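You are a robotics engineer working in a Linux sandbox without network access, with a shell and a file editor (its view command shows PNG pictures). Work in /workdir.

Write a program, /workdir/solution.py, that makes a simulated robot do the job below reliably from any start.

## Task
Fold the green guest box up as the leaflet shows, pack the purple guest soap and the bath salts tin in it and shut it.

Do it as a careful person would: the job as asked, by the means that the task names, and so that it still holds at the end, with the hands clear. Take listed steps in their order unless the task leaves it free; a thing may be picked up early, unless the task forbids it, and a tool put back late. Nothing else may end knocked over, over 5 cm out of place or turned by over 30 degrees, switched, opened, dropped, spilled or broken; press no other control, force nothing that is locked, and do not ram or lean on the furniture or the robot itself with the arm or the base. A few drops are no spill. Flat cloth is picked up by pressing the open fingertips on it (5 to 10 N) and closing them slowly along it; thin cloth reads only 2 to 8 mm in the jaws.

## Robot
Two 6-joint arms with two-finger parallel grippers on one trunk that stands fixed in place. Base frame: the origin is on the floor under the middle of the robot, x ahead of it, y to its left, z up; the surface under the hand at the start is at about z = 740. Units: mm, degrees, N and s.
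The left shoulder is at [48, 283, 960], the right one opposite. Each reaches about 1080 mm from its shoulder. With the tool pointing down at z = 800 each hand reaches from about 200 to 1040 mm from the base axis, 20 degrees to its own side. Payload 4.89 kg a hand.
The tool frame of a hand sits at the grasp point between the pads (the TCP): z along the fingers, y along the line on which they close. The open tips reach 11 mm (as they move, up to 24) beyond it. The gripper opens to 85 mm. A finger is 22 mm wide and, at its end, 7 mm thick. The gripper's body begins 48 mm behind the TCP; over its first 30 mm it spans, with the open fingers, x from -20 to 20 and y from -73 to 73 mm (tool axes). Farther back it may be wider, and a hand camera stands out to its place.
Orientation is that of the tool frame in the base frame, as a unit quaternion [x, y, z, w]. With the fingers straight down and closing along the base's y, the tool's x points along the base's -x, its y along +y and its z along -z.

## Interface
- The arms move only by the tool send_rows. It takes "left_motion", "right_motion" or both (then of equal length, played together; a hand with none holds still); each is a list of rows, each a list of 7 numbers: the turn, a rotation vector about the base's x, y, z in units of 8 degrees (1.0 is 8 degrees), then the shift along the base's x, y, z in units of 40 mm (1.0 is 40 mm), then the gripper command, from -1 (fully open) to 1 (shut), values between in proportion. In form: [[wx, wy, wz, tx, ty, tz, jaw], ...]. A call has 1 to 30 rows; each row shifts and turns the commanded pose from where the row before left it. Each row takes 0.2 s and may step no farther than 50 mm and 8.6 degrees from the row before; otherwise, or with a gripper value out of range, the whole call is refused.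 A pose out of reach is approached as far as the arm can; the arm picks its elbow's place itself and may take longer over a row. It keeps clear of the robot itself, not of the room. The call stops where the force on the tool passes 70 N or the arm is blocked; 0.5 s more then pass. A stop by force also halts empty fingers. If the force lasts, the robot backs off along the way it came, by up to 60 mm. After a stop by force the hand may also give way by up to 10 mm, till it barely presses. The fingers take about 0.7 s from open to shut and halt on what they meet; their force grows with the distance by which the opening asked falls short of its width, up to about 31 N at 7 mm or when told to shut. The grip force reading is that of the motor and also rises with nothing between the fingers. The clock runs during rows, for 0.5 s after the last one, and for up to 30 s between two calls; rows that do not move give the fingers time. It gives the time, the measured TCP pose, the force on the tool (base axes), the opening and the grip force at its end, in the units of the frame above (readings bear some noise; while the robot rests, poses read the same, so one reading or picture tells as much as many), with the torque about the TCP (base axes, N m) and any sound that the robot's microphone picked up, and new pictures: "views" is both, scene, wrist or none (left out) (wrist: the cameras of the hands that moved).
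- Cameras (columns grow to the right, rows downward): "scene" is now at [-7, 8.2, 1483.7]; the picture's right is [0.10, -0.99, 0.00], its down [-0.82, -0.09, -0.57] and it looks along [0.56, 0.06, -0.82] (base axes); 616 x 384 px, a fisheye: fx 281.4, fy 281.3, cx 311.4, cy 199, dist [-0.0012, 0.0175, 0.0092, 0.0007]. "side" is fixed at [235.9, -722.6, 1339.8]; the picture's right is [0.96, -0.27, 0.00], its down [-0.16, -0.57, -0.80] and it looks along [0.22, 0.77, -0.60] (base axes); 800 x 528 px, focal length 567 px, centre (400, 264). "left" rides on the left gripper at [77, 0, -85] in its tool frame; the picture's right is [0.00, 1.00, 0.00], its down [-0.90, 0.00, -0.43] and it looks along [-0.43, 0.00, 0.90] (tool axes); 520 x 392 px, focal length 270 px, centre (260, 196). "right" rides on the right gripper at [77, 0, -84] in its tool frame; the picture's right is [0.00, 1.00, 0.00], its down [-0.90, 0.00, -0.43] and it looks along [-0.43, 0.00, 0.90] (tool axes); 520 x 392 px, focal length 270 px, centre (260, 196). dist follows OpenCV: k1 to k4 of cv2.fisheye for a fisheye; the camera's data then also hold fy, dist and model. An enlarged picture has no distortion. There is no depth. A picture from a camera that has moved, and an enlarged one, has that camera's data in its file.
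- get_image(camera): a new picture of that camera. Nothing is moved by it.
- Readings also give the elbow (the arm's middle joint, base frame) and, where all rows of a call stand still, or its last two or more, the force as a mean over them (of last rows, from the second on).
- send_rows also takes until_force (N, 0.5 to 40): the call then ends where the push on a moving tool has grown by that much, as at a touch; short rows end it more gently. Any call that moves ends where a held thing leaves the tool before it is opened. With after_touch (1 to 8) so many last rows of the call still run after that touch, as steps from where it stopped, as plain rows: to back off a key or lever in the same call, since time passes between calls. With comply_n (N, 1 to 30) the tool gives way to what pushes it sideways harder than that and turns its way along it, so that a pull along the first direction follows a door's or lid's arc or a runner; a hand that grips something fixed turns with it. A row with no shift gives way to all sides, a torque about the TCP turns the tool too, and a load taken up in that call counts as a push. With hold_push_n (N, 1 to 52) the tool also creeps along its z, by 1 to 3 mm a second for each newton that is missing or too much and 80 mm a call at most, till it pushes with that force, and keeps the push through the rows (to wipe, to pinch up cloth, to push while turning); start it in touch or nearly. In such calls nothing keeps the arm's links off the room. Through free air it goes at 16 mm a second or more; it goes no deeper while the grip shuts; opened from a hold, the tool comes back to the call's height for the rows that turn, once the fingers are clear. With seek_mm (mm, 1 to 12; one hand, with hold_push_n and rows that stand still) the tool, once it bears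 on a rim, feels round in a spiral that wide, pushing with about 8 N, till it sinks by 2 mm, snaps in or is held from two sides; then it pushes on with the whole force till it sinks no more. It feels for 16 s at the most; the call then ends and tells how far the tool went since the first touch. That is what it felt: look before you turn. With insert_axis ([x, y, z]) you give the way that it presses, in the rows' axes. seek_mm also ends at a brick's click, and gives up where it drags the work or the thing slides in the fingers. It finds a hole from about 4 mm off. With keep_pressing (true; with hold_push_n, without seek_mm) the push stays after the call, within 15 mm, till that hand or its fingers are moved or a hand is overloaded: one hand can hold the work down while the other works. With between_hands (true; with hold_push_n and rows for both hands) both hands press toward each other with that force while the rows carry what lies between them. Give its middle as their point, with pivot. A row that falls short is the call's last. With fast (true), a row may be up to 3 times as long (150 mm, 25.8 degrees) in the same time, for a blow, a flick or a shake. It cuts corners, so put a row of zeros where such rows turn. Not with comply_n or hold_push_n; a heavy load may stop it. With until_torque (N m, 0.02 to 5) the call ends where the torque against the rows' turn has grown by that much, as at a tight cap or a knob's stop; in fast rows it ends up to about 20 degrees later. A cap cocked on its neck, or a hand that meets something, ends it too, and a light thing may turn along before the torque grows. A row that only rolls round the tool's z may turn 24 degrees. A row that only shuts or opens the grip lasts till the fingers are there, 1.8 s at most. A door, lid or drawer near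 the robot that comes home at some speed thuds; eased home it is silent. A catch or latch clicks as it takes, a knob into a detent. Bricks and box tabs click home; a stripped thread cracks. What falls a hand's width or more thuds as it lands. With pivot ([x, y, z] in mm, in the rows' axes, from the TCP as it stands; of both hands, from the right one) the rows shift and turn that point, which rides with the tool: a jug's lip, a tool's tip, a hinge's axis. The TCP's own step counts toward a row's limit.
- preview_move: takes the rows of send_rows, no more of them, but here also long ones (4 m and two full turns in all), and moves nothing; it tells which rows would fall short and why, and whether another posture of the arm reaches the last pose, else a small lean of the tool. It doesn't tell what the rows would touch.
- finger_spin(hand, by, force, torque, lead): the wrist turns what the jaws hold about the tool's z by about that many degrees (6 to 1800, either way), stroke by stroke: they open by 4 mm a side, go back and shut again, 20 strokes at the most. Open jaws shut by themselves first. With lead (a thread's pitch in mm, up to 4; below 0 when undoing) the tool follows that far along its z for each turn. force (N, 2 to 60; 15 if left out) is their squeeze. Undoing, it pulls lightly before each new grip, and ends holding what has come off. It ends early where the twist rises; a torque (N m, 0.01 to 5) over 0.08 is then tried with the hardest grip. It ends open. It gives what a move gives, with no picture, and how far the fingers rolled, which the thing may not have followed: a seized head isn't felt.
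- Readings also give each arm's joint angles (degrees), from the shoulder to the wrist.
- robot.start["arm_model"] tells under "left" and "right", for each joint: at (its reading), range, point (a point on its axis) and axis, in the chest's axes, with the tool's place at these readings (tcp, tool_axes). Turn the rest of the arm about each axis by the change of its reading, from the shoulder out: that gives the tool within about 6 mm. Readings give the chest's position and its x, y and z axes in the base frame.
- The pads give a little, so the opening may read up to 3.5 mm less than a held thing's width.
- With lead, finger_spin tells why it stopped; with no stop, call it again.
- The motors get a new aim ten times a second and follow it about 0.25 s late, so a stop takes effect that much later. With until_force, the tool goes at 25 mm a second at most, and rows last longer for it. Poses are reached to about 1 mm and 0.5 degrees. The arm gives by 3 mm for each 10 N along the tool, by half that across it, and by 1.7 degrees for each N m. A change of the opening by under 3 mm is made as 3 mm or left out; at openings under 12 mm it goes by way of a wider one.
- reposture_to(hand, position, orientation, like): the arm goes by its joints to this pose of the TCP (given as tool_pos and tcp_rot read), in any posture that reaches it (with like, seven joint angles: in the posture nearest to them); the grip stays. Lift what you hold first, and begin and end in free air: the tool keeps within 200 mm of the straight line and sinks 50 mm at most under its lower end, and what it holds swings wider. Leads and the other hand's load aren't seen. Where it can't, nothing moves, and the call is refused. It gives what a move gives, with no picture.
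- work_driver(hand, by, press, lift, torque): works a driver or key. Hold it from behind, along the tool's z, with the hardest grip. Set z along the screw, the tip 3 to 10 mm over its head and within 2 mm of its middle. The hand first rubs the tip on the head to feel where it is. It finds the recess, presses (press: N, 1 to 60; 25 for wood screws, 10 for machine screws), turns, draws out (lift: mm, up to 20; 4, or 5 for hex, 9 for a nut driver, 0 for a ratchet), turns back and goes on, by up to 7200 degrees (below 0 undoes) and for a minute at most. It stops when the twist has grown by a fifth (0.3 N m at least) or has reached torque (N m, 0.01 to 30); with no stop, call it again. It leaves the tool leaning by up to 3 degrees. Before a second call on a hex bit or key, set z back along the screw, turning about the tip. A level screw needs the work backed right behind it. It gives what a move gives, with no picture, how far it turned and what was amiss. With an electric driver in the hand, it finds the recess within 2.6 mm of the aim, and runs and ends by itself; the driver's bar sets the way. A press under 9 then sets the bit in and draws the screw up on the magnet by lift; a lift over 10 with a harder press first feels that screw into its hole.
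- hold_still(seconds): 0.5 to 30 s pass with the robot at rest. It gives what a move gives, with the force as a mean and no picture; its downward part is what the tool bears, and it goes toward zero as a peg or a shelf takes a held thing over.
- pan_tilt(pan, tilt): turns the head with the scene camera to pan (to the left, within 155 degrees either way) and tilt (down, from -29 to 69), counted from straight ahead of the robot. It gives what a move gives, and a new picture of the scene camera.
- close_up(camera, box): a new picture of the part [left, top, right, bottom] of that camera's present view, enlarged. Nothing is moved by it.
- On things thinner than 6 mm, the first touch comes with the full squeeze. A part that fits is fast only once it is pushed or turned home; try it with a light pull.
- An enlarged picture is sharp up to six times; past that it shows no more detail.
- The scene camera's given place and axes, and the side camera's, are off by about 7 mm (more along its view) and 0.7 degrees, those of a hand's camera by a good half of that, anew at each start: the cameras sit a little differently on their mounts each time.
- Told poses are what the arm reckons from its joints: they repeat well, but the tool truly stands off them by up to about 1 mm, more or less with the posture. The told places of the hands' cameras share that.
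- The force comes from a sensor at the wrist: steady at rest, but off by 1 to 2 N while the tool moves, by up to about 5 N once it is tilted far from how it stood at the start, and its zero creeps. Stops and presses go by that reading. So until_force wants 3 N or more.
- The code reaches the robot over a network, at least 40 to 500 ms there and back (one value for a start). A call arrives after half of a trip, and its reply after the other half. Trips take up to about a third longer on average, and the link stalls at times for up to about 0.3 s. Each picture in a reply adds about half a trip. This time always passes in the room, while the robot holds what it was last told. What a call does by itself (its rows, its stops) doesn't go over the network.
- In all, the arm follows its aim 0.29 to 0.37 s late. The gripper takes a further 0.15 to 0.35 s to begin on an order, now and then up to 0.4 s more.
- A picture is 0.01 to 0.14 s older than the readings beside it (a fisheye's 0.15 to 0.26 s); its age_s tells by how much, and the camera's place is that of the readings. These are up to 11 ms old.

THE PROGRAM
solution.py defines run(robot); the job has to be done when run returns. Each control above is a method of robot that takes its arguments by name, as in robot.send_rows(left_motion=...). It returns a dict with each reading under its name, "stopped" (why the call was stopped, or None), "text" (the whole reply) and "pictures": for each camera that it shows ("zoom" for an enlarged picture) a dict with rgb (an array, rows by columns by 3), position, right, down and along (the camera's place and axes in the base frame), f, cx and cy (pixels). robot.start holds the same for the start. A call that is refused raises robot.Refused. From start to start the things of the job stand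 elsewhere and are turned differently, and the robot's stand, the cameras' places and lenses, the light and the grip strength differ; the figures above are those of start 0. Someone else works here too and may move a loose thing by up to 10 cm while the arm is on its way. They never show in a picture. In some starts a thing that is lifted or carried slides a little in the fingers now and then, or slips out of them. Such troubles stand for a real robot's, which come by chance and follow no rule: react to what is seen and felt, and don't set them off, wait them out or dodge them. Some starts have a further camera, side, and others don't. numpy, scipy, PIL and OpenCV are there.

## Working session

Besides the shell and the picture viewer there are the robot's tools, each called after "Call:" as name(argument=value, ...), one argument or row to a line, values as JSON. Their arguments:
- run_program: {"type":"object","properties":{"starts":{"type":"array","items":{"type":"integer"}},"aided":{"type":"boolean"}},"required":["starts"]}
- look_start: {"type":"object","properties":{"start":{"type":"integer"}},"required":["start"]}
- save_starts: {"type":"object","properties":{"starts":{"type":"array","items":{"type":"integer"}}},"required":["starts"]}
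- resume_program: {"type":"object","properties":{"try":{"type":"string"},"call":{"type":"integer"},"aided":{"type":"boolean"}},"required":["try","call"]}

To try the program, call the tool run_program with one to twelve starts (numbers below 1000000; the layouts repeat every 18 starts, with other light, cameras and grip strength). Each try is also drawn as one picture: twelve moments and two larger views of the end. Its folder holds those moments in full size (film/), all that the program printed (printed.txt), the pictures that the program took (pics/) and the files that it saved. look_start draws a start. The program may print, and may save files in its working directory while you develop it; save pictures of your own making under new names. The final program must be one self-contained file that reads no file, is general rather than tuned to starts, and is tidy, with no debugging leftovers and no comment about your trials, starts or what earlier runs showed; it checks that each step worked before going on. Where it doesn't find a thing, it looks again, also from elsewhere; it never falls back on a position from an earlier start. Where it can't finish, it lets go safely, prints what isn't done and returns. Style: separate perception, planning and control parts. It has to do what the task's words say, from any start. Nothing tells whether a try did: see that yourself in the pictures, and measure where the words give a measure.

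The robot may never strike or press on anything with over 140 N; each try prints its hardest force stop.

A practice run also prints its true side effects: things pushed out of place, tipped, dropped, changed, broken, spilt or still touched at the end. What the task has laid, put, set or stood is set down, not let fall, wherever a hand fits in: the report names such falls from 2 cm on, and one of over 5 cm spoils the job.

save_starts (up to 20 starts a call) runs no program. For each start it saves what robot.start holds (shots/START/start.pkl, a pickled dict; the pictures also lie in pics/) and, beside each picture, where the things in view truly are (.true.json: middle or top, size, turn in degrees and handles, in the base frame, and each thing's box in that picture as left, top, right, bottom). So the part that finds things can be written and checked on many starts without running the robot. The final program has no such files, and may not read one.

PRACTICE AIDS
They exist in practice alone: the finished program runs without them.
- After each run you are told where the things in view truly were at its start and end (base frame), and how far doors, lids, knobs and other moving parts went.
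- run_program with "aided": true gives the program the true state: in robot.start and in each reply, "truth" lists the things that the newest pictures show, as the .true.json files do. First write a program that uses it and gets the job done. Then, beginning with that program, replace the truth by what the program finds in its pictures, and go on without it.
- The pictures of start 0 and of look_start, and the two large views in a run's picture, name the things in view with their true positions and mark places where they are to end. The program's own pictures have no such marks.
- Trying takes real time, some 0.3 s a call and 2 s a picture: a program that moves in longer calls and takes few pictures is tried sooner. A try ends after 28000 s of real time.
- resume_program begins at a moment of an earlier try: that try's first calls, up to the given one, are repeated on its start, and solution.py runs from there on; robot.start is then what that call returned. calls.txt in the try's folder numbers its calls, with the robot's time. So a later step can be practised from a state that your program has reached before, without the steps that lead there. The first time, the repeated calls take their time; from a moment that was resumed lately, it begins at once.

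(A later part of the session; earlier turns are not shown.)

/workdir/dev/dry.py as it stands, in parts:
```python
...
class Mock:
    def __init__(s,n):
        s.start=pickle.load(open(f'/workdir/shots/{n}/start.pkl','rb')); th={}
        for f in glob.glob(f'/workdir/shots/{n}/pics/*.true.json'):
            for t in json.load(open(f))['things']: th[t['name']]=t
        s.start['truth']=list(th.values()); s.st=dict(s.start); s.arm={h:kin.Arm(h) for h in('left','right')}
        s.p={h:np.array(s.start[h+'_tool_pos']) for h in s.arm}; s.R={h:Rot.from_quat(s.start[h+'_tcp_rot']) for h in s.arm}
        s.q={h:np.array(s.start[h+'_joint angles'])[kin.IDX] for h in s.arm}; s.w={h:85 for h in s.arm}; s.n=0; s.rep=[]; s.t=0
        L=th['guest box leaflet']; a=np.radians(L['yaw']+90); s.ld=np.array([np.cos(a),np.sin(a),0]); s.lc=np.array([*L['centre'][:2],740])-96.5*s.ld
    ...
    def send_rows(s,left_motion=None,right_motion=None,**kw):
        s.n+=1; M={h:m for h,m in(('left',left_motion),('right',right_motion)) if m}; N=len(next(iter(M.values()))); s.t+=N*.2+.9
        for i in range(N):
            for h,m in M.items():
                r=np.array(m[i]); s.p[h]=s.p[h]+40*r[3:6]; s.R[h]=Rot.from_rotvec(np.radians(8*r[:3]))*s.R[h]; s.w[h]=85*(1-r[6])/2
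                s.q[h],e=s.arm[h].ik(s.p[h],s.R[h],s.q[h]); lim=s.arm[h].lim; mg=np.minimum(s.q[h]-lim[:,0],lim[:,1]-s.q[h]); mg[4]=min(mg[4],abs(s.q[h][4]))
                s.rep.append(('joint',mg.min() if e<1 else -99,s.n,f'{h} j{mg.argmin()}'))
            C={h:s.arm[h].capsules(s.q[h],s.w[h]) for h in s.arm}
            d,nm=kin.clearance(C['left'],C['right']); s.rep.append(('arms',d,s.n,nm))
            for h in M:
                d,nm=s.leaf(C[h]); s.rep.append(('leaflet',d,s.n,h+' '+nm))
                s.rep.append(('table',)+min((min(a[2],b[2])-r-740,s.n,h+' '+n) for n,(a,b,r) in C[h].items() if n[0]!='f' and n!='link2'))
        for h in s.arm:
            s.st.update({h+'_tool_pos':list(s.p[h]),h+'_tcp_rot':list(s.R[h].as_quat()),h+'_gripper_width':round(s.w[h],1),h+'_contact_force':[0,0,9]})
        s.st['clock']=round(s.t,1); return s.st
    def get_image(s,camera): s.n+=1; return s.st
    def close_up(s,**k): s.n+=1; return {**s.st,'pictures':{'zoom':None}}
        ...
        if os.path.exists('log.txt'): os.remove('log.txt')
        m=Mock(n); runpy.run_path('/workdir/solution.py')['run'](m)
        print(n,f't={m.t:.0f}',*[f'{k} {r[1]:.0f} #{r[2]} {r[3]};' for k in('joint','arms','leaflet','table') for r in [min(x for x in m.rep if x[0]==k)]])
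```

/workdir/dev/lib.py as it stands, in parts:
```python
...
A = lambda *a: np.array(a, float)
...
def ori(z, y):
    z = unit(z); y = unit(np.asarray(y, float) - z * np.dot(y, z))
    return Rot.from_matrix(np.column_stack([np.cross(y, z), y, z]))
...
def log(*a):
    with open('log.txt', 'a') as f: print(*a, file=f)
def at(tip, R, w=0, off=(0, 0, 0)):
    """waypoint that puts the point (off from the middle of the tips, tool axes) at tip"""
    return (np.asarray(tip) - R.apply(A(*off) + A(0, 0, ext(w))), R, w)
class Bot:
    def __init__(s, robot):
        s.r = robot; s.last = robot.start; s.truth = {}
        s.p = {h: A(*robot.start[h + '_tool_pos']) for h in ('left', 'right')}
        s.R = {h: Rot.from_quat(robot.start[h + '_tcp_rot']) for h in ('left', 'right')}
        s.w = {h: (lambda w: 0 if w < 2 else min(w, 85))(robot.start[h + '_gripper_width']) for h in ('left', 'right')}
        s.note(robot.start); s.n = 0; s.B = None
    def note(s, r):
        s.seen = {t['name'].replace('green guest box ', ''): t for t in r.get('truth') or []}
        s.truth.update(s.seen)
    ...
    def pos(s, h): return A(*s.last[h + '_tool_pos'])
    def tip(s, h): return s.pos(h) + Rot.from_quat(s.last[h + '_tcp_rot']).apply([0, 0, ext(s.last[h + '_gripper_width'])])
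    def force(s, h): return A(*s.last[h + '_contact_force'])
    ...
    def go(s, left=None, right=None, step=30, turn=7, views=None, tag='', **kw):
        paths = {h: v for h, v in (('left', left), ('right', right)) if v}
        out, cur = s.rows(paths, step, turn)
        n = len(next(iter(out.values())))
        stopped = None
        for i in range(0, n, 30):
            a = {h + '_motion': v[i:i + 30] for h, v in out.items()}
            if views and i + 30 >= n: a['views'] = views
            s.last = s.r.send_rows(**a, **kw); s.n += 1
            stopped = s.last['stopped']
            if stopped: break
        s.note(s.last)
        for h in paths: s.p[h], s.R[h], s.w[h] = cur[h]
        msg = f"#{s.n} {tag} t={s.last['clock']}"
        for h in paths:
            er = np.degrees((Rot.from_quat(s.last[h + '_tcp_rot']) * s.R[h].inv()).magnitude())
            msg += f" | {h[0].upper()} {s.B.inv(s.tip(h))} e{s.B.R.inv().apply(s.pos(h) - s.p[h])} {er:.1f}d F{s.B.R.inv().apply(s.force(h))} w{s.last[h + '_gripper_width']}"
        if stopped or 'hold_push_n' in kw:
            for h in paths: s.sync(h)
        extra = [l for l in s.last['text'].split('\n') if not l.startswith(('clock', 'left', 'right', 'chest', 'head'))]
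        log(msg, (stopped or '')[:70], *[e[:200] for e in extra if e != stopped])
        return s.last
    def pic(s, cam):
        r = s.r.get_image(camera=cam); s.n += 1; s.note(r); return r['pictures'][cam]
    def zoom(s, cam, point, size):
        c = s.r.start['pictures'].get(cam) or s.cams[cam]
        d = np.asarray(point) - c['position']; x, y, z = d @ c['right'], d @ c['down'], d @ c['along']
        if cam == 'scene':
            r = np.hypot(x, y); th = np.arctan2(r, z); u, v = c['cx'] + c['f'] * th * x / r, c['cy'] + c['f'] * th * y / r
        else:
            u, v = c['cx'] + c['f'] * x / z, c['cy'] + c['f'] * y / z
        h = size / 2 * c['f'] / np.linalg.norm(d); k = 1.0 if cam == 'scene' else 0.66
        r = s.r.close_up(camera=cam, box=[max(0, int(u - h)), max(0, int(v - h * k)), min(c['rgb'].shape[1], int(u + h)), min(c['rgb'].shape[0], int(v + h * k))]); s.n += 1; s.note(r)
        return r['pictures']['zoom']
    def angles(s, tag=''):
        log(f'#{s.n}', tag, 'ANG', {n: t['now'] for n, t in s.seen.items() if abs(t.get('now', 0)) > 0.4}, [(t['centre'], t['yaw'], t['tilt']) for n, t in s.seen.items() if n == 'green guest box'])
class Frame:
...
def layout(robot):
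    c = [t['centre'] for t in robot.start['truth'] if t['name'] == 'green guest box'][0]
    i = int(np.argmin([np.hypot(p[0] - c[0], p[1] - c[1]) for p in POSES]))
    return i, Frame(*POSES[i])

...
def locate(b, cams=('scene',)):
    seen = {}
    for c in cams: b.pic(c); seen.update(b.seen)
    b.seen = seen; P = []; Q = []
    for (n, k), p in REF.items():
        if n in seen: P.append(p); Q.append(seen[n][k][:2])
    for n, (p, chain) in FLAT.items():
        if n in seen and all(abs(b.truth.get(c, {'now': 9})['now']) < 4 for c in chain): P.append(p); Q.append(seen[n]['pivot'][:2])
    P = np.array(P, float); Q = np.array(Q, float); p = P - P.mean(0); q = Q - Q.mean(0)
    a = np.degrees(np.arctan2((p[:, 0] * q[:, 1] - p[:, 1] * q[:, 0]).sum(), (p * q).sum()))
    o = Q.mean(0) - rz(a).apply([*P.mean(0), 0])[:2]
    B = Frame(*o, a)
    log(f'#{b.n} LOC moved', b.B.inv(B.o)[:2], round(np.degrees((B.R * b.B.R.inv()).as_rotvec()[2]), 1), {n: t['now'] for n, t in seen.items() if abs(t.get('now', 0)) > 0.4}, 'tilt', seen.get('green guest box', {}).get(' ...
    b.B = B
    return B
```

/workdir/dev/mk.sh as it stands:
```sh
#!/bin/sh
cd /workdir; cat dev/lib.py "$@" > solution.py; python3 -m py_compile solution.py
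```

View /workdir/dev/a.png

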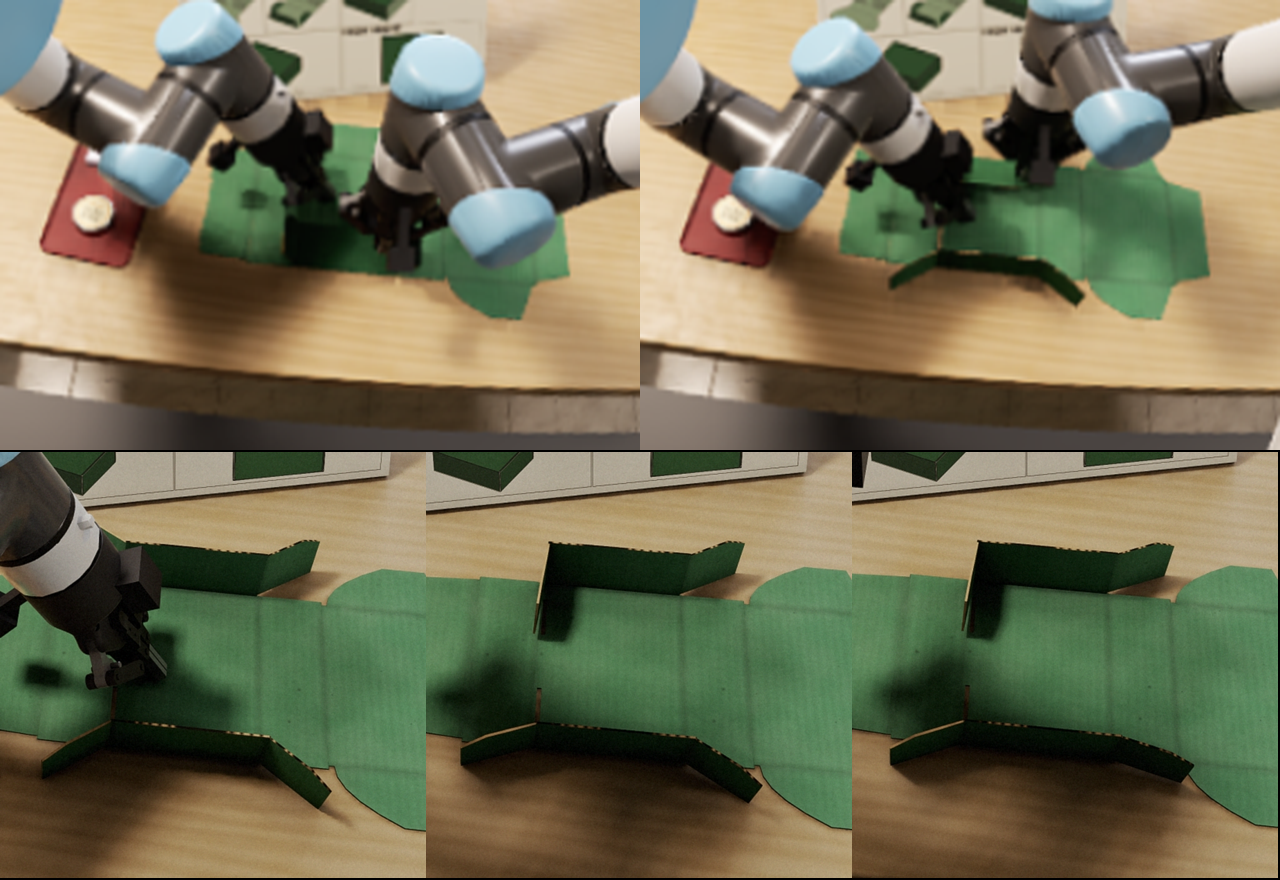

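```bash
cd /workdir; grep -h "ANG\|LOC" runs/009_start0/log.txt | cut -c1-220; cat runs/010_start0/calls.txt | sed -n 20,60p | cut -c1-160
```

```text
#5 LOC moved [-0.  -0.4] 0.1 {} tilt 0
#10 LOC moved [ 0.4 -0.2] 0.0 {} tilt 0
#12 LOC moved [0.2 0. ] 0.1 {} tilt 0
#14 LOC moved [-0.1  0.1] 0.0 {} tilt 0
#16 LOC moved [ 0.  -0.1] -0.0 {} tilt 0
#21 LOC moved [ 0.  -0.1] -0.0 {} tilt 0
#23 LOC moved [ 0.2 -0.2] 0.2 {'right side': 31.7} tilt 0
#25 LOC moved [-0.5  0.2] -0.0 {'right side': 10.4} tilt 0
#28  ANG {'right side': 58.4} [([443.0, -80.0, 741.0], 179.0, 0)]
#30 LOC moved [ 3.3 -0.1] -0.2 {'right side': 20.5} tilt 0
#32  ANG {'right side': 82.0} [([443.0, -80.0, 741.0], 179.0, 0)]
#34 LOC moved [ 0.3 -0.2] 0.1 {'right side': 40.8} tilt 0
#36  ANG {'right side': 97.7} [([443.0, -80.0, 741.0], 179.0, 0)]
#38 LOC moved [-0.2 -0.1] -0.0 {'right side': 49.6} tilt 0
#40  ANG {'right side': 108.8} [([443.0, -80.0, 741.0], 179.0, 0)]
#42 LOC moved [-0.1 -0.1] -0.0 {'right side': 56.4} tilt 0
#44  ANG {'right side': 121.3} [([442.0, -80.0, 741.0], 179.0, 0)]
#46 LOC moved [-0.4 -0.2] -0.0 {'right side': 63.8} tilt 0
#48  ANG {'right side': 134.0} [([442.0, -80.0, 741.0], 179.0, 0)]
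#50 LOC moved [-0.1  0. ] -0.0 {'right side': 71.5} tilt 0
#51 LOC moved [-0.1 -0. ] -0.2 {'right side': 71.5} tilt 0
20 35.9 s get_image
21 37.0 s send_rows
22 37.9 s send_rows
23 39.2 s send_rows
24 42.1 s send_rows
25 44.2 s send_rows
26 46.5 s send_rows
27 48.0 s send_rows
28 53.5 s send_rows
29 53.5 s get_image
30 55.9 s send_rows
31 59.0 s send_rows
32 59.1 s get_image
33 59.3 s close_up
34 61.0 s send_rows
35 62.7 s send_rows
36 65.0 s send_rows
37 66.3 s send_rows
38 69.2 s send_rows
39 72.9 s send_rows
40 73.0 s get_image
41 75.8 s send_rows
42 78.5 s send_rows
43 82.2 s send_rows
44 82.3 s get_image
45 84.2 s send_rows
46 85.9 s send_rows
47 87.6 s send_rows
48 89.5 s send_rows
49 89.6 s get_image
50 89.8 s close_up
51 92.1 s send_rows
52 93.4 s send_rows
53 95.8 s send_rows
54 99.5 s send_rows
55 99.7 s get_image
56 101.6 s send_rows
57 104.0 s send_rows
58 107.7 s send_rows
59 107.8 s get_image
60 109.7 s send_rows
```

```bash
cd /workdir
python3 - <<'E'
import json,glob,numpy as np
P=json.load(open('dev/poses.json'))
P=P if isinstance(P,list) else [P[str(i)] for i in range(18)]
for n in range(18):
    th={}
    for f in glob.glob(f'shots/{n}/pics/*.true.json'):
        for t in json.load(open(f))['things']: th[t['name']]=t
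    x,y,a=P[n][:3]; c,s=np.cos(np.radians(a)),np.sin(np.radians(a))
    inv=lambda p:np.array([c*(p[0]-x)+s*(p[1]-y),-s*(p[0]-x)+c*(p[1]-y)])
    T=th['red soap tray']; b=np.radians(T['yaw']); sz=T['size']
    pts=np.array([inv(np.array(T['centre'][:2])+np.array([[np.cos(b),-np.sin(b)],[np.sin(b),np.cos(b)]])@[i*sz[0]/2,j*sz[1]/2]) for i in np.linspace(-1,1,41) for j in np.linspace(-1,1,41)])
    m=pts[np.abs(pts[:,0])<25]; m2=pts[np.abs(pts[:,0])<90]
    L=th['guest box leaflet']
    print(n,[round(v) for v in (x,y,a)],'tray gap mid',round(m[:,1].min()-172) if len(m) else None,'any',round(m2[:,1].min()-172) if len(m2) else None,'soap',inv(th['purple guest soap']['centre']).round(),round(th['purple guest soap']['yaw']-a),'tin',inv(th['bath salts tin']['centre']).round(),'leaf',inv(L['centre']).round(),round(L['yaw']+90-a))
E
```

```text
0 [439, -79, -1] tray gap mid 69 any 63 soap [ 48. 296.] 88 tin [-48. 304.] leaf [279.  43.] 14Traceback (most recent call last):
  File "<stdin>", line 10, in <module>
KeyError: 'red soap tray'
```

```bash
cd /workdir; python3 - <<'E'
import json,glob,numpy as np
P=json.load(open('dev/poses.json'))
P=P if isinstance(P,list) else [P[str(i)] for i in range(18)]
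for n in range(18):
    th={}
    for f in glob.glob(f'shots/{n}/pics/*.true.json'):
        for t in json.load(open(f))['things']: th[t['name']]=t
    x,y,a=P[n][:3]; c,s=np.cos(np.radians(a)),np.sin(np.radians(a))
    inv=lambda p:np.array([c*(p[0]-x)+s*(p[1]-y),-s*(p[0]-x)+c*(p[1]-y)])
    g=lambda k:[t for nm,t in th.items() if nm.endswith(k)][0]
    T=g('tray'); b=np.radians(T['yaw']); sz=T['size']
    pts=np.array([inv(np.array(T['centre'][:2])+np.array([[np.cos(b),-np.sin(b)],[np.sin(b),np.cos(b)]])@[i*sz[0]/2,j*sz[1]/2]) for i in np.linspace(-1,1,41) for j in np.linspace(-1,1,41)])
    m=pts[np.abs(pts[:,0])<25]; m2=pts[np.abs(pts[:,0])<90]
    L=g('leaflet')
    print(n,[round(v) for v in (x,y,a)],T['name'],sz,'gap',round(m[:,1].min()-172) if len(m) else None,round(m2[:,1].min()-172) if len(m2) else None,inv(g('soap')['centre']).round(),round(g('soap')['yaw']-a),g('soap')['size'],inv(g('tin')['centre']).round(),g('tin')['size'],inv(L['centre']).round(),round(L['yaw']+90-a),[k for k in th if 'green guest box' not in k and not k.endswith(('tray','soap','tin','leaflet'))], g('soap')['name'])
E
```

```text
0 [439, -79, -1] red soap tray [115.0, 210.0, 11.0] gap 69 63 [ 48. 296.] 88 [72.0, 46.0, 18.0] [-48. 304.] [50.0, 50.0, 19.0] [279.  43.] 14 [] purple guest soapTraceback (most recent call last):
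  File "<stdin>", line 11, in <module>
  File "<stdin>", line 10, in <lambda>
IndexError: list index out of range
```

```bash
cd /workdir; python3 - <<'E'
import json,glob,numpy as np
for n in range(18):
    th={}
    for f in glob.glob(f'shots/{n}/pics/*.true.json'):
        for t in json.load(open(f))['things']: th[t['name']]=t
    print(n,[(k,t.get('size')) for k,t in th.items() if 'green guest box' not in k])
E
```

```text
0 [('purple guest soap', [72.0, 46.0, 18.0]), ('bath salts tin', [50.0, 50.0, 19.0]), ('red soap tray', [115.0, 210.0, 11.0]), ('guest box leaflet', [420.0, 193.0, 265.0])]
1 [('purple guest soap', [72.0, 46.0, 18.0]), ('bath salts tin', [50.0, 50.0, 19.0]), ('guest box leaflet', [420.0, 193.0, 265.0])]
2 [('purple guest soap', [72.0, 46.0, 18.0]), ('bath salts tin', [50.0, 50.0, 19.0]), ('guest box leaflet', [420.0, 193.0, 265.0]), ('red soap tray', [115.0, 210.0, 11.0])]
3 [('purple guest soap', [72.0, 46.0, 18.0]), ('bath salts tin', [50.0, 50.0, 19.0]), ('guest box leaflet', [420.0, 193.0, 265.0]), ('red soap tray', [115.0, 210.0, 11.0])]
4 [('purple guest soap', [72.0, 46.0, 18.0]), ('bath salts tin', [50.0, 50.0, 19.0]), ('guest box leaflet', [420.0, 193.0, 265.0]), ('red soap tray', [115.0, 210.0, 11.0])]
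5 [('purple guest soap', [72.0, 46.0, 18.0]), ('bath salts tin', [50.0, 50.0, 19.0]), ('guest box leaflet', [420.0, 193.0, 265.0]), ('red soap tray', [115.0, 210.0, 11.0])]
6 [('purple guest soap', [72.0, 46.0, 18.0]), ('bath salts tin', [50.0, 50.0, 19.0]), ('guest box leaflet', [420.0, 193.0, 265.0]), ('red soap tray', [115.0, 210.0, 11.0])]
7 [('purple guest soap', [72.0, 46.0, 18.0]), ('bath salts tin', [50.0, 50.0, 19.0]), ('guest box leaflet', [420.0, 193.0, 265.0]), ('red soap tray', [115.0, 210.0, 11.0])]
8 [('purple guest soap', [72.0, 46.0, 18.0]), ('bath salts tin', [50.0, 50.0, 19.0]), ('red soap tray', [115.0, 210.0, 11.0]), ('guest box leaflet', [420.0, 193.0, 265.0])]
9 [('purple guest soap', [72.0, 46.0, 18.0]), ('bath salts tin', [50.0, 50.0, 19.0]), ('guest box leaflet', [420.0, 193.0, 265.0]), ('red soap tray', [115.0, 210.0, 11.0])]
10 [('purple guest soap', [72.0, 46.0, 18.0]), ('bath salts tin', [50.0, 50.0, 19.0]), ('guest box leaflet', [420.0, 193.0, 265.0]), ('red soap tray', [115.0, 210.0, 11.0])]
11 [('purple guest soap', [72.0, 46.0, 18.0]), ('bath salts tin', [50.0, 50.0, 19.0]), ('guest box leaflet', [420.0, 193.0, 265.0]), ('red soap tray', [115.0, 210.0, 11.0])]
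12 [('purple guest soap', [72.0, 46.0, 18.0]), ('bath salts tin', [50.0, 50.0, 19.0]), ('guest box leaflet', [420.0, 193.0, 265.0]), ('red soap tray', [115.0, 210.0, 11.0])]
13 [('purple guest soap', [72.0, 46.0, 18.0]), ('bath salts tin', [50.0, 50.0, 19.0]), ('guest box leaflet', [420.0, 193.0, 265.0]), ('red soap tray', [115.0, 210.0, 11.0])]
14 [('purple guest soap', [72.0, 46.0, 18.0]), ('bath salts tin', [50.0, 50.0, 19.0]), ('guest box leaflet', [420.0, 193.0, 265.0]), ('red soap tray', [115.0, 210.0, 11.0])]
15 [('purple guest soap', [72.0, 46.0, 18.0]), ('bath salts tin', [50.0, 50.0, 19.0]), ('guest box leaflet', [420.0, 193.0, 265.0]), ('red soap tray', [115.0, 210.0, 11.0])]
16 [('purple guest soap', [72.0, 46.0, 18.0]), ('bath salts tin', [50.0, 50.0, 19.0]), ('guest box leaflet', [420.0, 193.0, 265.0]), ('red soap tray', [115.0, 210.0, 11.0])]
17 [('purple guest soap', [72.0, 46.0, 18.0]), ('bath salts tin', [50.0, 50.0, 19.0]), ('guest box leaflet', [420.0, 193.0, 265.0]), ('red soap tray', [115.0, 210.0, 11.0])]
```

```bash
cd /workdir; python3 - <<'E'
import json,glob,numpy as np
P=json.load(open('dev/poses.json'))
P=P if isinstance(P,list) else [P[str(i)] for i in range(18)]
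for n in range(18):
    th={}
    for f in glob.glob(f'shots/{n}/pics/*.true.json'):
        for t in json.load(open(f))['things']: th[t['name']]=t
    x,y,a=P[n][:3]; c,s=np.cos(np.radians(a)),np.sin(np.radians(a))
    inv=lambda p:np.array([c*(p[0]-x)+s*(p[1]-y),-s*(p[0]-x)+c*(p[1]-y)])
    g=lambda k:([t for nm,t in th.items() if nm.endswith(k)]+[None])[0]
    T=g('tray'); gap=None
    if T:
        b=np.radians(T['yaw']); sz=T['size']
        pts=np.array([inv(np.array(T['centre'][:2])+np.array([[np.cos(b),-np.sin(b)],[np.sin(b),np.cos(b)]])@[i*sz[0]/2,j*sz[1]/2]) for i in np.linspace(-1,1,41) for j in np.linspace(-1,1,41)])
        m=pts[np.abs(pts[:,0])<25]; m2=pts[np.abs(pts[:,0])<90]
        gap=(round(m[:,1].min()-172) if len(m) else None,round(m2[:,1].min()-172) if len(m2) else None)
    L=g('leaflet')
    print(n,[round(v) for v in (x,y,a)],'gap',gap,'soap',inv(g('soap')['centre']).round(),round(g('soap')['yaw']-a),'tin',inv(g('tin')['centre']).round(),'leaf',inv(L['centre']).round(),round(L['yaw']+90-a))
E
```

```text
0 [439, -79, -1] gap (69, 63) soap [ 48. 296.] 88 tin [-48. 304.] leaf [279.  43.] 14
1 [392, -130, 3] gap None soap [-44. 277.] 3 tin [-44. 373.] leaf [ 259. -103.] -2
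2 [343, -28, -6] gap (39, 5) soap [-60. 256.] -32 tin [ -6. 335.] leaf [324. -97.] 6
3 [394, -116, 27] gap (None, None) soap [196. 281.] 20 tin [167. 373.] leaf [ 307. -171.] -32
4 [408, -194, -27] gap (None, None) soap [-168.  358.] 176 tin [-178.  263.] leaf [250. 195.] 45
5 [400, -186, 7] gap (168, 37) soap [ 87. 343.] -151 tin [130. 257.] leaf [305. -77.] -5
6 [362, -219, 19] gap (81, 55) soap [ 50. 303.] -109 tin [139. 269.] leaf [ 275. -167.] -34
7 [440, -99, 1] gap (59, 54) soap [ 77. 285.] 89 tin [-18. 292.] leaf [345. -28.] 7
8 [388, -210, -9] gap (135, 100) soap [ 59. 352.] -40 tin [125. 423.] leaf [322.  19.] 5
9 [401, -24, 8] gap (28, 26) soap [ 17. 257.] 91 tin [-79. 261.] leaf [278. -12.] -7
10 [365, -28, -15] gap (51, 50) soap [  8. 385.] 169 tin [-14. 292.] leaf [321.   3.] 6
11 [430, -29, -27] gap (78, 61) soap [-91. 291.] 108 tin [-184.  267.] leaf [282. 135.] 31
12 [346, -151, -5] gap (57, 57) soap [125. 337.] 114 tin [ 36. 302.] leaf [326. -23.] 1
13 [401, -231, -7] gap (20, 20) soap [ 82. 336.] 135 tin [  9. 273.] leaf [336. -73.] -3
14 [391, -32, -1] gap (48, 48) soap [-62. 359.] -125 tin [ 14. 299.] leaf [296. -36.] 10
15 [400, -30, 0] gap (101, 37) soap [-82. 284.] -18 tin [-48. 373.] leaf [288. -89.] 3
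16 [343, -212, 17] gap (None, None) soap [246. 362.] -172 tin [255. 267.] leaf [341. -91.] -23
17 [413, -187, 14] gap (77, 25) soap [ 79. 277.] 54 tin [  4. 337.] leaf [311. -53.] -5
```

```bash
cd /workdir/dev; python3 - <<'E'
s=open('lib.py').read()
s=s.replace('''        msg = f"#{s.n} {tag} t={s.last['clock']}"''','''        msg = f"#{s.n} {tag} t{s.last['clock']:.0f}"''')
s=s.replace('''            msg += f" | {h[0].upper()} {s.B.inv(s.tip(h))} e{s.B.R.inv().apply(s.pos(h) - s.p[h])} {er:.1f}d F{s.B.R.inv().apply(s.force(h))} w{s.last[h + '_gripper_width']}"''','''            msg += f" {h[0].upper()}{fm(s.B.inv(s.tip(h)))} e{fm(s.B.R.inv().apply(s.pos(h) - s.p[h]))} F{fm(s.B.R.inv().apply(s.force(h)), 0)}" + (f" {er:.0f}d" if er > 1.5 else '') + (f" w{s.last[h + '_gripper_width']:.1f}" if s.last[h + '_gripper_width'] > .5 else '')''')
s=s.replace('''('clock', 'left', 'right', 'chest', 'head'))]''','''('clock', 'left', 'right', 'chest', 'head', 'stops so far'))]''')
s=s.replace('''        log(msg, (stopped or '')[:70], *[e[:200] for e in extra if e != stopped])''','''        extra = [e[:200] for e in extra if e and e != stopped]
        if tag or stopped or extra: log(msg, (stopped or '')[:70], *extra)''')
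s=s.replace('''def at(tip''','''def fm(v, n=1): return '(' + ' '.join(f'{x + 0:.{n}f}'.replace('-0.0', '0') for x in v) + ')'
def short(seen): return ' '.join(''.join(w[0] for w in n.split()).upper() + f"={t['now']:.0f}" for n, t in sorted(seen.items()) if abs(t.get('now', 0)) > 1)
def at(tip''')
s=s.replace('''s.note(r); return r['pictures'][cam]''','''s.note(r); s.cams[cam] = r['pictures'][cam]; return r['pictures'][cam]''')
s=s.replace('''s.n = 0; s.B = None''','''s.n = 0; s.B = None; s.cams = {}''')
s=s.replace('''c = s.r.start['pictures'].get(cam) or s.cams[cam]''','''c = s.cams.get(cam) or s.pic(cam)''')
s=s.replace('''{n: t['now'] for n, t in s.seen.items() if abs(t.get('now', 0)) > 0.4}, [(t['centre'], t['yaw'], t['tilt']) for n, t in s.seen.items() if n == 'green guest box'])''','''short(s.seen), *[('TILT', t['tilt']) for n, t in s.seen.items() if n == 'green guest box' and t['tilt']])''')
s=s.replace('''{n: t['now'] for n, t in seen.items() if abs(t.get('now', 0)) > 0.4}, 'tilt', seen.get('green guest box', {}).get('tilt'))''','''short(seen), *[('TILT', t['tilt']) for n, t in seen.items() if n == 'green guest box' and t['tilt']])''')
s=s.replace("b.B.inv(B.o)[:2], round","fm(b.B.inv(B.o)[:2]), round")
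s=s.replace('''    P = np.array(P, float); Q''','''    if len(P) < 2 or np.ptp(np.array(P), axis=0).max() < 50:
        b.angles('no fix'); return b.B
    P = np.array(P, float); Q''')
open('lib.py','w').write(s)
E
cat > steps.py <<'E'
U, V, Z = A(1, 0, 0), A(0, 1, 0), A(0, 0, 1)
STILL = [(None,)]
def sind(a): return np.sin(np.radians(a))
def cosd(a): return np.cos(np.radians(a))
def hand(cam, lean=0, toward=V):
    """box-frame orientation: fingers down, camera toward cam, body leaning toward a side"""
    return Rot.from_rotvec(np.radians(lean) * np.cross(Z, toward)) * ori(-Z, np.cross(-Z, cam))
def W(b, p, R, w=0, off=(0, 0, 0)): return at(b.B(*p), b.B.R * R, w, off)
def where(b, h, off=(0, 0, 0)): return b.B.inv(b.tip(h) + Rot.from_quat(b.last[h + '_tcp_rot']).apply(A(*off)))
def F(b, h): return b.B.R.inv().apply(b.force(h))
def mine(h): return V if h == 'left' else -V
def hover(b, h, z=110):
    p = b.p[h].copy(); p[2] = max(p[2], 740 + z + 24); return (p,)
def move(b, h, path, tag='', **kw): return b.go(**{h: path}, step=45, turn=8.5, tag=tag, **kw)
def hold(b, h, u, v, lean=30, z=1.5, depth=10, approach=True, w=0):
    R = hand(mine(h), lean, mine(h)); o = (11, 0, 0)
    path = [hover(b, h), W(b, (u, v, 100), R, w, o)] if approach else []
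    move(b, h, path + [W(b, (u, v, z + k), R, w, o) for k in (10, 3, -1, -depth / 2, -depth)], 'hold')
def unhold(b, h, z=100):
    p = b.p[h]
    move(b, h, [(p + 6 * Z,), (p + 14 * Z,), (p + (z + 8) * Z,)])
def lift(b, h, hinge, out, L, cam, top=50, want=9, lean=12, approach=True, gap=6):
    R = hand(cam, lean, -out); H = A(*hinge, 0)
    o = R.inv().apply(-out); o = A(11 * np.sign(o[0]), 0, 0) if abs(o[0]) > .5 else A(0, 5.2 * np.sign(o[1]), 0)
    P = lambda s, z: W(b, H + s * out + z * Z, R, 0, o)
    path = [hover(b, h), P(L + gap, 100)] if approach else []
    move(b, h, path + [P(L + gap, 12), P(L + gap, 5)])
    ez = where(b, h, o)[2] - 5; f0 = F(b, h)
    move(b, h, [P(L + gap, 2 - ez), P(L + gap, 0 - ez), P(L + gap, -1.5 - ez), P(L + gap, -3 - ez)], f'feel ez={ez:.1f}')
    z0 = where(b, h, o)[2] - ez - 0.3
    e = want / 2.4
    move(b, h, [P(L + gap, z0), P(L + gap / 2, z0), P(L, z0), P(L - e / 2, z0), P(L - e, z0)], f'engage z0={z0 + ez + .3:.1f}')
    for k in range(3):
        fr = (F(b, h) - f0) @ out
        if fr > want - 1.5: break
        e += (want - fr) / 2.6; move(b, h, [P(L - e, z0)], 'more')
    x = (where(b, h, o) - H) @ out; H = H + (x - L) * out; e += x - L
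    arc = lambda th, e: P((L - e) * cosd(th), z0 + (L - e) * sind(th))
    b.go(**{h: [P(L - e, z0 + 1.5), P(L - e, z0 + 3.5)] + [arc(t, e) for t in np.linspace(4, top, int(top / 7))[1:]]}, tag='lift')
    fr = (F(b, h) - f0) @ (out * cosd(top) + Z * sind(top))
    b.go(**{h: [arc(top - 3, -3), arc(top - 10, -12), P(L + gap + 4, 15)]})
    log(f'   fr={fr:.1f}')
    return fr > 2
def ramp(b, h, hinge, out, L, cam, over, d=10, back=True):
    R = hand(cam); o = (-11 * np.sign(cam @ out), 0, 0); H = A(*hinge, 0)
    P = lambda s, z: W(b, H + s * out + z * Z, R, 0, o)
    def arc(t):
        if t < 90: return P(L * cosd(t) + 0.75 * sind(t), max(2.5, L * sind(t) + 0.75 - d))
        return P((L - d) * cosd(t) + 0.75 * sind(t), 0.75 + (L - d) * sind(t) - 0.75 * cosd(t))
    b.go(**{h: [P(L + 10, 15), P(L + 5, 3)] + [arc(t) for t in np.linspace(12, over, int(over / 11))] + [arc(over)]}, tag='ramp')
    b.pic('scene'); b.angles('over')
    if back: b.go(**{h: [arc(t) for t in np.linspace(over, 90, 4)[1:]] + [P(16, L - d), P(16, 100)]})
def fold(b, hinge, out, L, cam, over, hinge2=None, h='right'):
    for k in range(3):
        if lift(b, h, hinge, out, L, cam, want=9 + 2 * k, approach=k == 0): break
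        locate(b)
    else: raise SystemExit('no lift')
    ramp(b, h, hinge2 or hinge, out, L, cam, over)
def ear(b, h, su, sv, over=158, z=23, r=40):
    """su: which side (sign of u), sv: front +1 or back -1"""
    R = hand(sv * V); H = A(81 * su, 59.6 * sv, z); inw = -su * U; fw = sv * V
    def P(a):
        d2 = inw * sind(a) + fw * cosd(a); n2 = -inw * cosd(a) + fw * sind(a)
        c = H + r * d2 + 0.75 * n2 + 11 * fw - 12 * inw * np.clip((105 - a) / 30, 0, 1)
        w = 40 if a < 110 else min(40, (c - H) @ inw + 0.75)
        return W(b, c - inw * w / 2, R, w)
    p0 = P(0); s = b.B.R.apply(-inw * 20)
    move(b, h, [hover(b, h, 90), (p0[0] + s + 66 * Z, *p0[1:]), (p0[0] + s, *p0[1:])])
    b.go(**{h: [P(a) for a in (0, 15, 30, 45, 60, 75, 90, 105, 120, 135, 148, over)] + STILL * 2}, tag='ear')
    b.pic('scene'); b.angles('over')
    p = P(115)
    b.go(**{h: [P(140), p, p, (p[0] + 20 * Z,), (p[0] + 66 * Z,)]})
def park(b, h, z=130):
    v = 200 if h == 'left' else -260
    move(b, h, [hover(b, h), W(b, (-20, v, z), hand(mine(h)))])
def shot(b, u=0, v=0, size=330):
    b.zoom('scene', b.B(u, v, 20), size)
def sides(b):
    hold(b, 'left', 12, 35, w=30)
    fold(b, (-81, 24), -U, 54.4, -U, 148, (-81, -40)); locate(b)
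    b.go(left=[(b.p['left'] + 16 * Z,)])
    hold(b, 'left', -12, 35, approach=False, w=30)
    fold(b, (81, 35), U, 54.4, -U, 148, (81, -40))
    park(b, 'right'); locate(b)
def ears(b):
    b.go(left=[(b.p['left'] + 16 * Z,)])
    hold(b, 'left', 0, 20, approach=False, w=40)
    ear(b, 'right', -1, -1); ear(b, 'right', 1, -1); park(b, 'right')
    unhold(b, 'left'); park(b, 'left'); locate(b); shot(b)
    hold(b, 'right', 0, -14, lean=25, w=30)
    ear(b, 'left', -1, 1); ear(b, 'left', 1, 1); park(b, 'left'); locate(b); shot(b)
PROFILE = A((0, 0), (5.2, 0), (12, 6), (12, 35))
def front_pose(b, th, phi, d, beta, w, cam=-U):
    """inner finger on the inner wall's outer face at d from its hinge"""
    dirn = lambda a: cosd(a) * V + sind(a) * Z
    nrm = lambda a: sind(a) * V - cosd(a) * Z
    H1 = A(0, 62, .75) + 54 * dirn(th) + 4.7 * dirn(th + phi / 2); a = th + phi
    e = cosd(beta) * V - sind(beta) * Z; up = sind(beta) * V + cosd(beta) * Z
    if a < 90:
        edge = H1 + 51.6 * dirn(a) + .75 * nrm(a); drop = min(15, edge[2] - 2.5)
        p = edge + 12 * e - drop * up
    else:
        pts = [-y * e + s * up for y, s in PROFILE[:3]]
        q = min(pts, key=lambda q: q @ nrm(a))
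        p = H1 + d * dirn(a) + .75 * nrm(a) - q
    if w is None: w = max(0, (62.75 - p[1]) / cosd(beta))
    return W(b, p + e * w / 2, hand(cam, beta, V), w)
def front(b):
    for k in range(3):
        if lift(b, 'left', (0, 118.4), V, 53.9, -U, top=70, want=8 + k, approach=k == 0, gap=5): break
        locate(b)
    else: raise SystemExit('no lift')
    b.pic('scene'); b.angles('lifted')
    P = lambda *a: front_pose(b, *a)
    R = hand(-U)
    b.go(left=[W(b, (0, 184, 3), R)] + [P(0, 24, 42, 0, 0), P(4, 34, 42, 0, 0), P(10, 43, 42, 0, 0), P(17, 48, 42, 0, 0), P(25, 52, 42, 0, 0), P(35, 52, 40, 0, 0), P(45, 52, 38, 0, 0)], tag='raise1')
    b.pic('scene'); b.angles('45/52')
    b.go(left=[P(55, 53, 38, 0, 12), P(65, 53, 38, 0, 20), P(75, 53, 38, 4, 28), P(83, 55, 38, 8, 36), P(90, 60, 36, 12, 42)], tag='raise2')
    b.pic('scene'); b.angles('90/60'); shot(b, 0, 50, 260)
    b.go(left=[P(90, 70, 35, 18, 46), P(90, 80, 35, 22, 47), P(90, 90, 35, 25, 46), P(90, 105, 35, 22, None)], tag='roll1')
    b.pic('scene'); b.angles('90/105'); shot(b, 0, 50, 260)
    b.go(left=[P(90, 120, 35, 18, None), P(90, 135, 35, 14, None), P(90, 150, 35, 9, None)] + STILL, tag='roll2')
    b.pic('scene'); b.angles('90/150'); shot(b, 0, 50, 260)
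    b.go(left=[P(90, 165, 35, 4, None), P(90, 178, 35, 0, None)] + STILL * 3, tag='pinch')
    b.pic('scene'); b.angles('90/178'); shot(b, 0, 50, 260)
    b.go(left=[(None, None, 30)] + STILL * 2, tag='open')
    b.pic('scene'); b.angles('open')
    move(b, 'left', [(b.p['left'] + 70 * Z,)]); park(b, 'left'); locate(b); shot(b, 0, 50, 260)
E
cat > e6.py <<'E'
def run(robot):
    b=Bot(robot); i,b.B=layout(robot)
    sides(b); ears(b); front(b)
    unhold(b,'right'); park(b,'right'); locate(b); shot(b)
E
./mk.sh dev/steps.py dev/e6.py; sed -i "s/def get_image(s,camera): s.n+=1; return s.st/def get_image(s,camera): s.n+=1; return s.st/; s/h+'_contact_force':\[0,0,9\]/h+'_contact_force':[0,0,9*(s.n%2)*(s.n%3)]/" dry.py; grep -n "contact_force" dry.py
```

```text
34:            s.st.update({h+'_tool_pos':list(s.p[h]),h+'_tcp_rot':list(s.R[h].as_quat()),h+'_gripper_width':round(s.w[h],1),h+'_contact_force':[0,0,9*(s.n%2)*(s.n%3)]})
```

```bash
cd /workdir/dev; python3 - <<'E'
s=open('dry.py').read()
s=s.replace("[0,0,9*(s.n%2)*(s.n%3)]","[0,0,0]")
s=s.replace("m=Mock(n); runpy.run_path('/workdir/solution.py')['run'](m)","m=Mock(n); g={}; exec(open('/workdir/solution.py').read(),g); g['DRY']=True; g['run'](m)")
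s=s.replace("s.st=dict(s.start);","s.st=dict(s.start); s.st['text']=''; s.st['stopped']=None;")
open('dry.py','w').write(s)
s=open('steps.py').read()
s=s.replace("STILL = [(None,)]","STILL = [(None,)]; DRY = False")
s=s.replace("if fr > want - 1.5: break","if fr > want - 1.5 or DRY: break")
s=s.replace("    x = (where(b, h, o) - H) @ out; H","    x = L if DRY else (where(b, h, o) - H) @ out; H")
s=s.replace("z0 = where(b, h, o)[2] - ez - 0.3","z0 = 0 if DRY else where(b, h, o)[2] - ez - 0.3")
s=s.replace("return fr > 2","return fr > 2 or DRY")
open('steps.py','w').write(s)
E
./mk.sh dev/steps.py dev/e6.py; time python3 dry.py 0 3 6 11 13 16; cat /tmp/dry/log.txt | cut -c1-100 | head -60
```

```text
0 t=126 joint 15 #25 right j2; arms -9 #15 link/cam; leaflet 11 #43 left f1; table 36 #24 left cam;
3 t=126 joint 7 #7 right j2; arms -9 #15 link/cam; leaflet 59 #29 right f-1; table 36 #24 left cam;
6 t=125 joint -7 #7 right j2; arms -9 #15 link/cam; leaflet 34 #29 right f-1; table 36 #24 left cam;
11 t=127 joint 17 #33 right j2; arms -9 #15 link/cam; leaflet 26 #43 left f1; table 36 #24 left cam;
13 t=127 joint -3 #25 right j2; arms -9 #15 link/cam; leaflet 75 #29 right f-1; table 36 #24 left cam;
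16 t=127 joint -8 #7 right j2; arms -9 #15 link/cam; leaflet 61 #29 right f-1; table 36 #24 left cam;
#1 hold t5 L(12.0 25.5 -3.0) e(0 0.0 0) F(0 0 0) w30.0 
#3 feel ez=0.0 t10 R(-152.2 24.0 -0.7) e(0.0 0.0 0.0) F(0 0 0) 
#4 engage z0=0.3 t12 R(-142.4 24.0 2.3) e(0.0 0.0 0.0) F(0 0 0) 
#5 lift t15 R(-124.3 24.0 41.1) e(0.0 0.0 0.0) F(0 0 0) 
   fr=0.0
#7 ramp t21 R(-54.7 -40.0 24.9) e(0.0 0.0 0.0) F(0 0 0) 
#8 over ANG 
#10 LOC moved (0.1 0) -0.0 
#12 hold t26 L(-12.0 25.5 -3.0) e(0 0.0 0) F(0 0 0) w30.0 
#14 feel ez=0.0 t31 R(152.2 35.0 -0.7) e(0.0 0.0 0.0) F(0 0 0) 
#15 engage z0=0.3 t33 R(142.4 35.0 2.3) e(0.0 0.0 0.0) F(0 0 0) 
#16 lift t35 R(124.3 35.0 41.1) e(0.0 0.0 0.0) F(0 0 0) 
   fr=0.0
#18 ramp t41 R(54.7 -40.0 24.9) e(0.0 0.0 0.0) F(0 0 0) 
#19 over ANG 
#22 LOC moved (0.0 0.0) 0.0 
#24 hold t50 L(0 10.5 -3.0) e(0 0.0 0) F(0 0 0) w40.0 
#26 ear t56 R(-73.5 -33.8 23.0) e(0.0 0 0.0) F(0 0 0) w16.4 
#27 over ANG 
#30 ear t64 R(73.5 -33.8 23.0) e(0.0 0 0.0) F(0 0 0) w16.4 
#31 over ANG 
#36 LOC moved (0.0 0.0) 0.0 
#38 hold t76 R(0.0 -4.0 -3.9) e(0.0 0 0.0) F(0 0 0) w30.0 
#40 ear t82 L(-73.5 33.8 23.0) e(0.0 0.0 0) F(0 0 0) w16.4 
#41 over ANG 
#44 ear t90 L(73.5 33.8 23.0) e(0.0 0.0 0) F(0 0 0) w16.4 
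#45 over ANG 
#48 LOC moved (0.0 0.0) 0.0 
#51 feel ez=-0.0 t100 L(0 182.4 -1.9) e(0 0.0 0) F(0 0 0) 
#52 engage z0=0.3 t102 L(0 174.1 1.1) e(0 0.0 0) F(0 0 0) 
#53 lift t105 L(0 140.8 48.6) e(0 0.0 0) F(0 0 0) 
   fr=0.0
#55 lifted ANG 
#56 raise1 t109 L(0 109.8 75.2) e(0 0.0 0.0) F(0 0 0) 
#57 45/52 ANG 
#58 raise2 t111 L(0 54.5 72.0) e(0 0.0 0.0) F(0 0 0) w42.0 
#59 90/60 ANG 
#61 roll1 t113 L(0 43.5 41.5) e(0 0.0 0.0) F(0 0 0) w41.5 
#62 90/105 ANG 
#64 roll2 t115 L(0 51.0 24.2) e(0 0.0 0.0) F(0 0 0) w23.7 
#65 90/150 ANG 
#67 pinch t116 L(0 59.0 19.9) e(0 0.0 0.0) F(0 0 0) w7.4 
#68 90/178 ANG 
#70 open t118 L(0 59.0 20.6) e(0 0.0 0.0) F(0 0 0) w30.0 
#71 open ANG 
#74 LOC moved (0.0 0.0) 0.0 
#78 LOC moved (0.0 0.0) 0.0 
real	0m10.529s
user	0m10.517s
sys	0m0.092s
```

```bash
cd /workdir/dev; python3 - <<'E'
s=open('steps.py').read()
i=s.index('def ramp('); j=s.index('def fold(')
s=s[:i]+'''def ramp(b, h, hinge, out, L, cam, over, d=10, back=True):
    R = hand(cam); H = A(*hinge, 0)
    P = lambda s, z: W(b, H + s * out + z * Z, R, 0)
    def arc(t):
        n = A(sind(t), -cosd(t)); e = A(cosd(t), sind(t))
        if t < 90: return P(L * e[0] + 0.75 * n[0] + 12, max(2.5, L * e[1] + 0.75 - 14))
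        q = min((A(-5.2, 0), A(-12, 6)), key=lambda q: q @ n)
        return P(*(A(0, .75) + (L - d) * e + .75 * n - q))
    b.go(**{h: [P(L + 20, 15), P(L + 16, 3)] + [arc(t) for t in np.linspace(14, over, int(over / 11))] + [arc(over)]}, tag='ramp')
    b.pic('scene'); b.angles('over')
    if back: b.go(**{h: [arc(t) for t in np.linspace(over, 90, 4)[1:]] + [P(28, L - d), P(28, 100)]})
'''+s[j:]
s=s.replace("fold(b, (-81, 24), -U, 54.4, -U, 148, (-81, -40))","fold(b, (-81, -10), -U, 54.4, -V, 148, (-81, -25))")
s=s.replace("fold(b, (81, 35), U, 54.4, -U, 148, (81, -40))","fold(b, (81, -10), U, 54.4, -V, 148, (81, -25))")
s=s.replace("hold(b, 'left', 12, 35, w=30)","hold(b, 'left', 8, 20, w=36)").replace("hold(b, 'left', -12, 35, approach=False, w=30)","hold(b, 'left', -8, 20, approach=False, w=36)")
open('steps.py','w').write(s)
E
./mk.sh dev/steps.py dev/e6.py; python3 dry.py 0 3 6 11 13 16
```

```text
0 t=125 joint 15 #25 right j2; arms 5 #67 link/w3; leaflet 11 #43 left f1; table 36 #24 left cam;
3 t=125 joint 8 #7 right j2; arms 5 #67 link/w3; leaflet 59 #29 right f-1; table 36 #24 left cam;
6 t=125 joint -6 #7 right j2; arms 5 #67 link/w3; leaflet 34 #29 right f-1; table 36 #24 left cam;
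11 t=125 joint 17 #33 right j2; arms 5 #67 link/w3; leaflet 26 #43 left f1; table 36 #24 left cam;
13 t=125 joint -3 #25 right j2; arms 5 #67 link/w3; leaflet 67 #18 right link; table 36 #24 left cam;
16 t=126 joint -7 #7 right j2; arms 5 #67 link/w3; leaflet 61 #29 right f-1; table 36 #24 left cam;
```

```bash
cd /workdir/dev; sed -i "s/hold(b, 'right', 0, -14, lean=25, w=30)/hold(b, 'right', 0, -12, lean=30, w=24)/" steps.py; ./mk.sh dev/steps.py dev/e6.py; python3 dry.py 0
```

```text
0 t=125 joint 15 #25 right j2; arms 13 #67 link/w3; leaflet 11 #43 left f1; table 36 #24 left cam;
```

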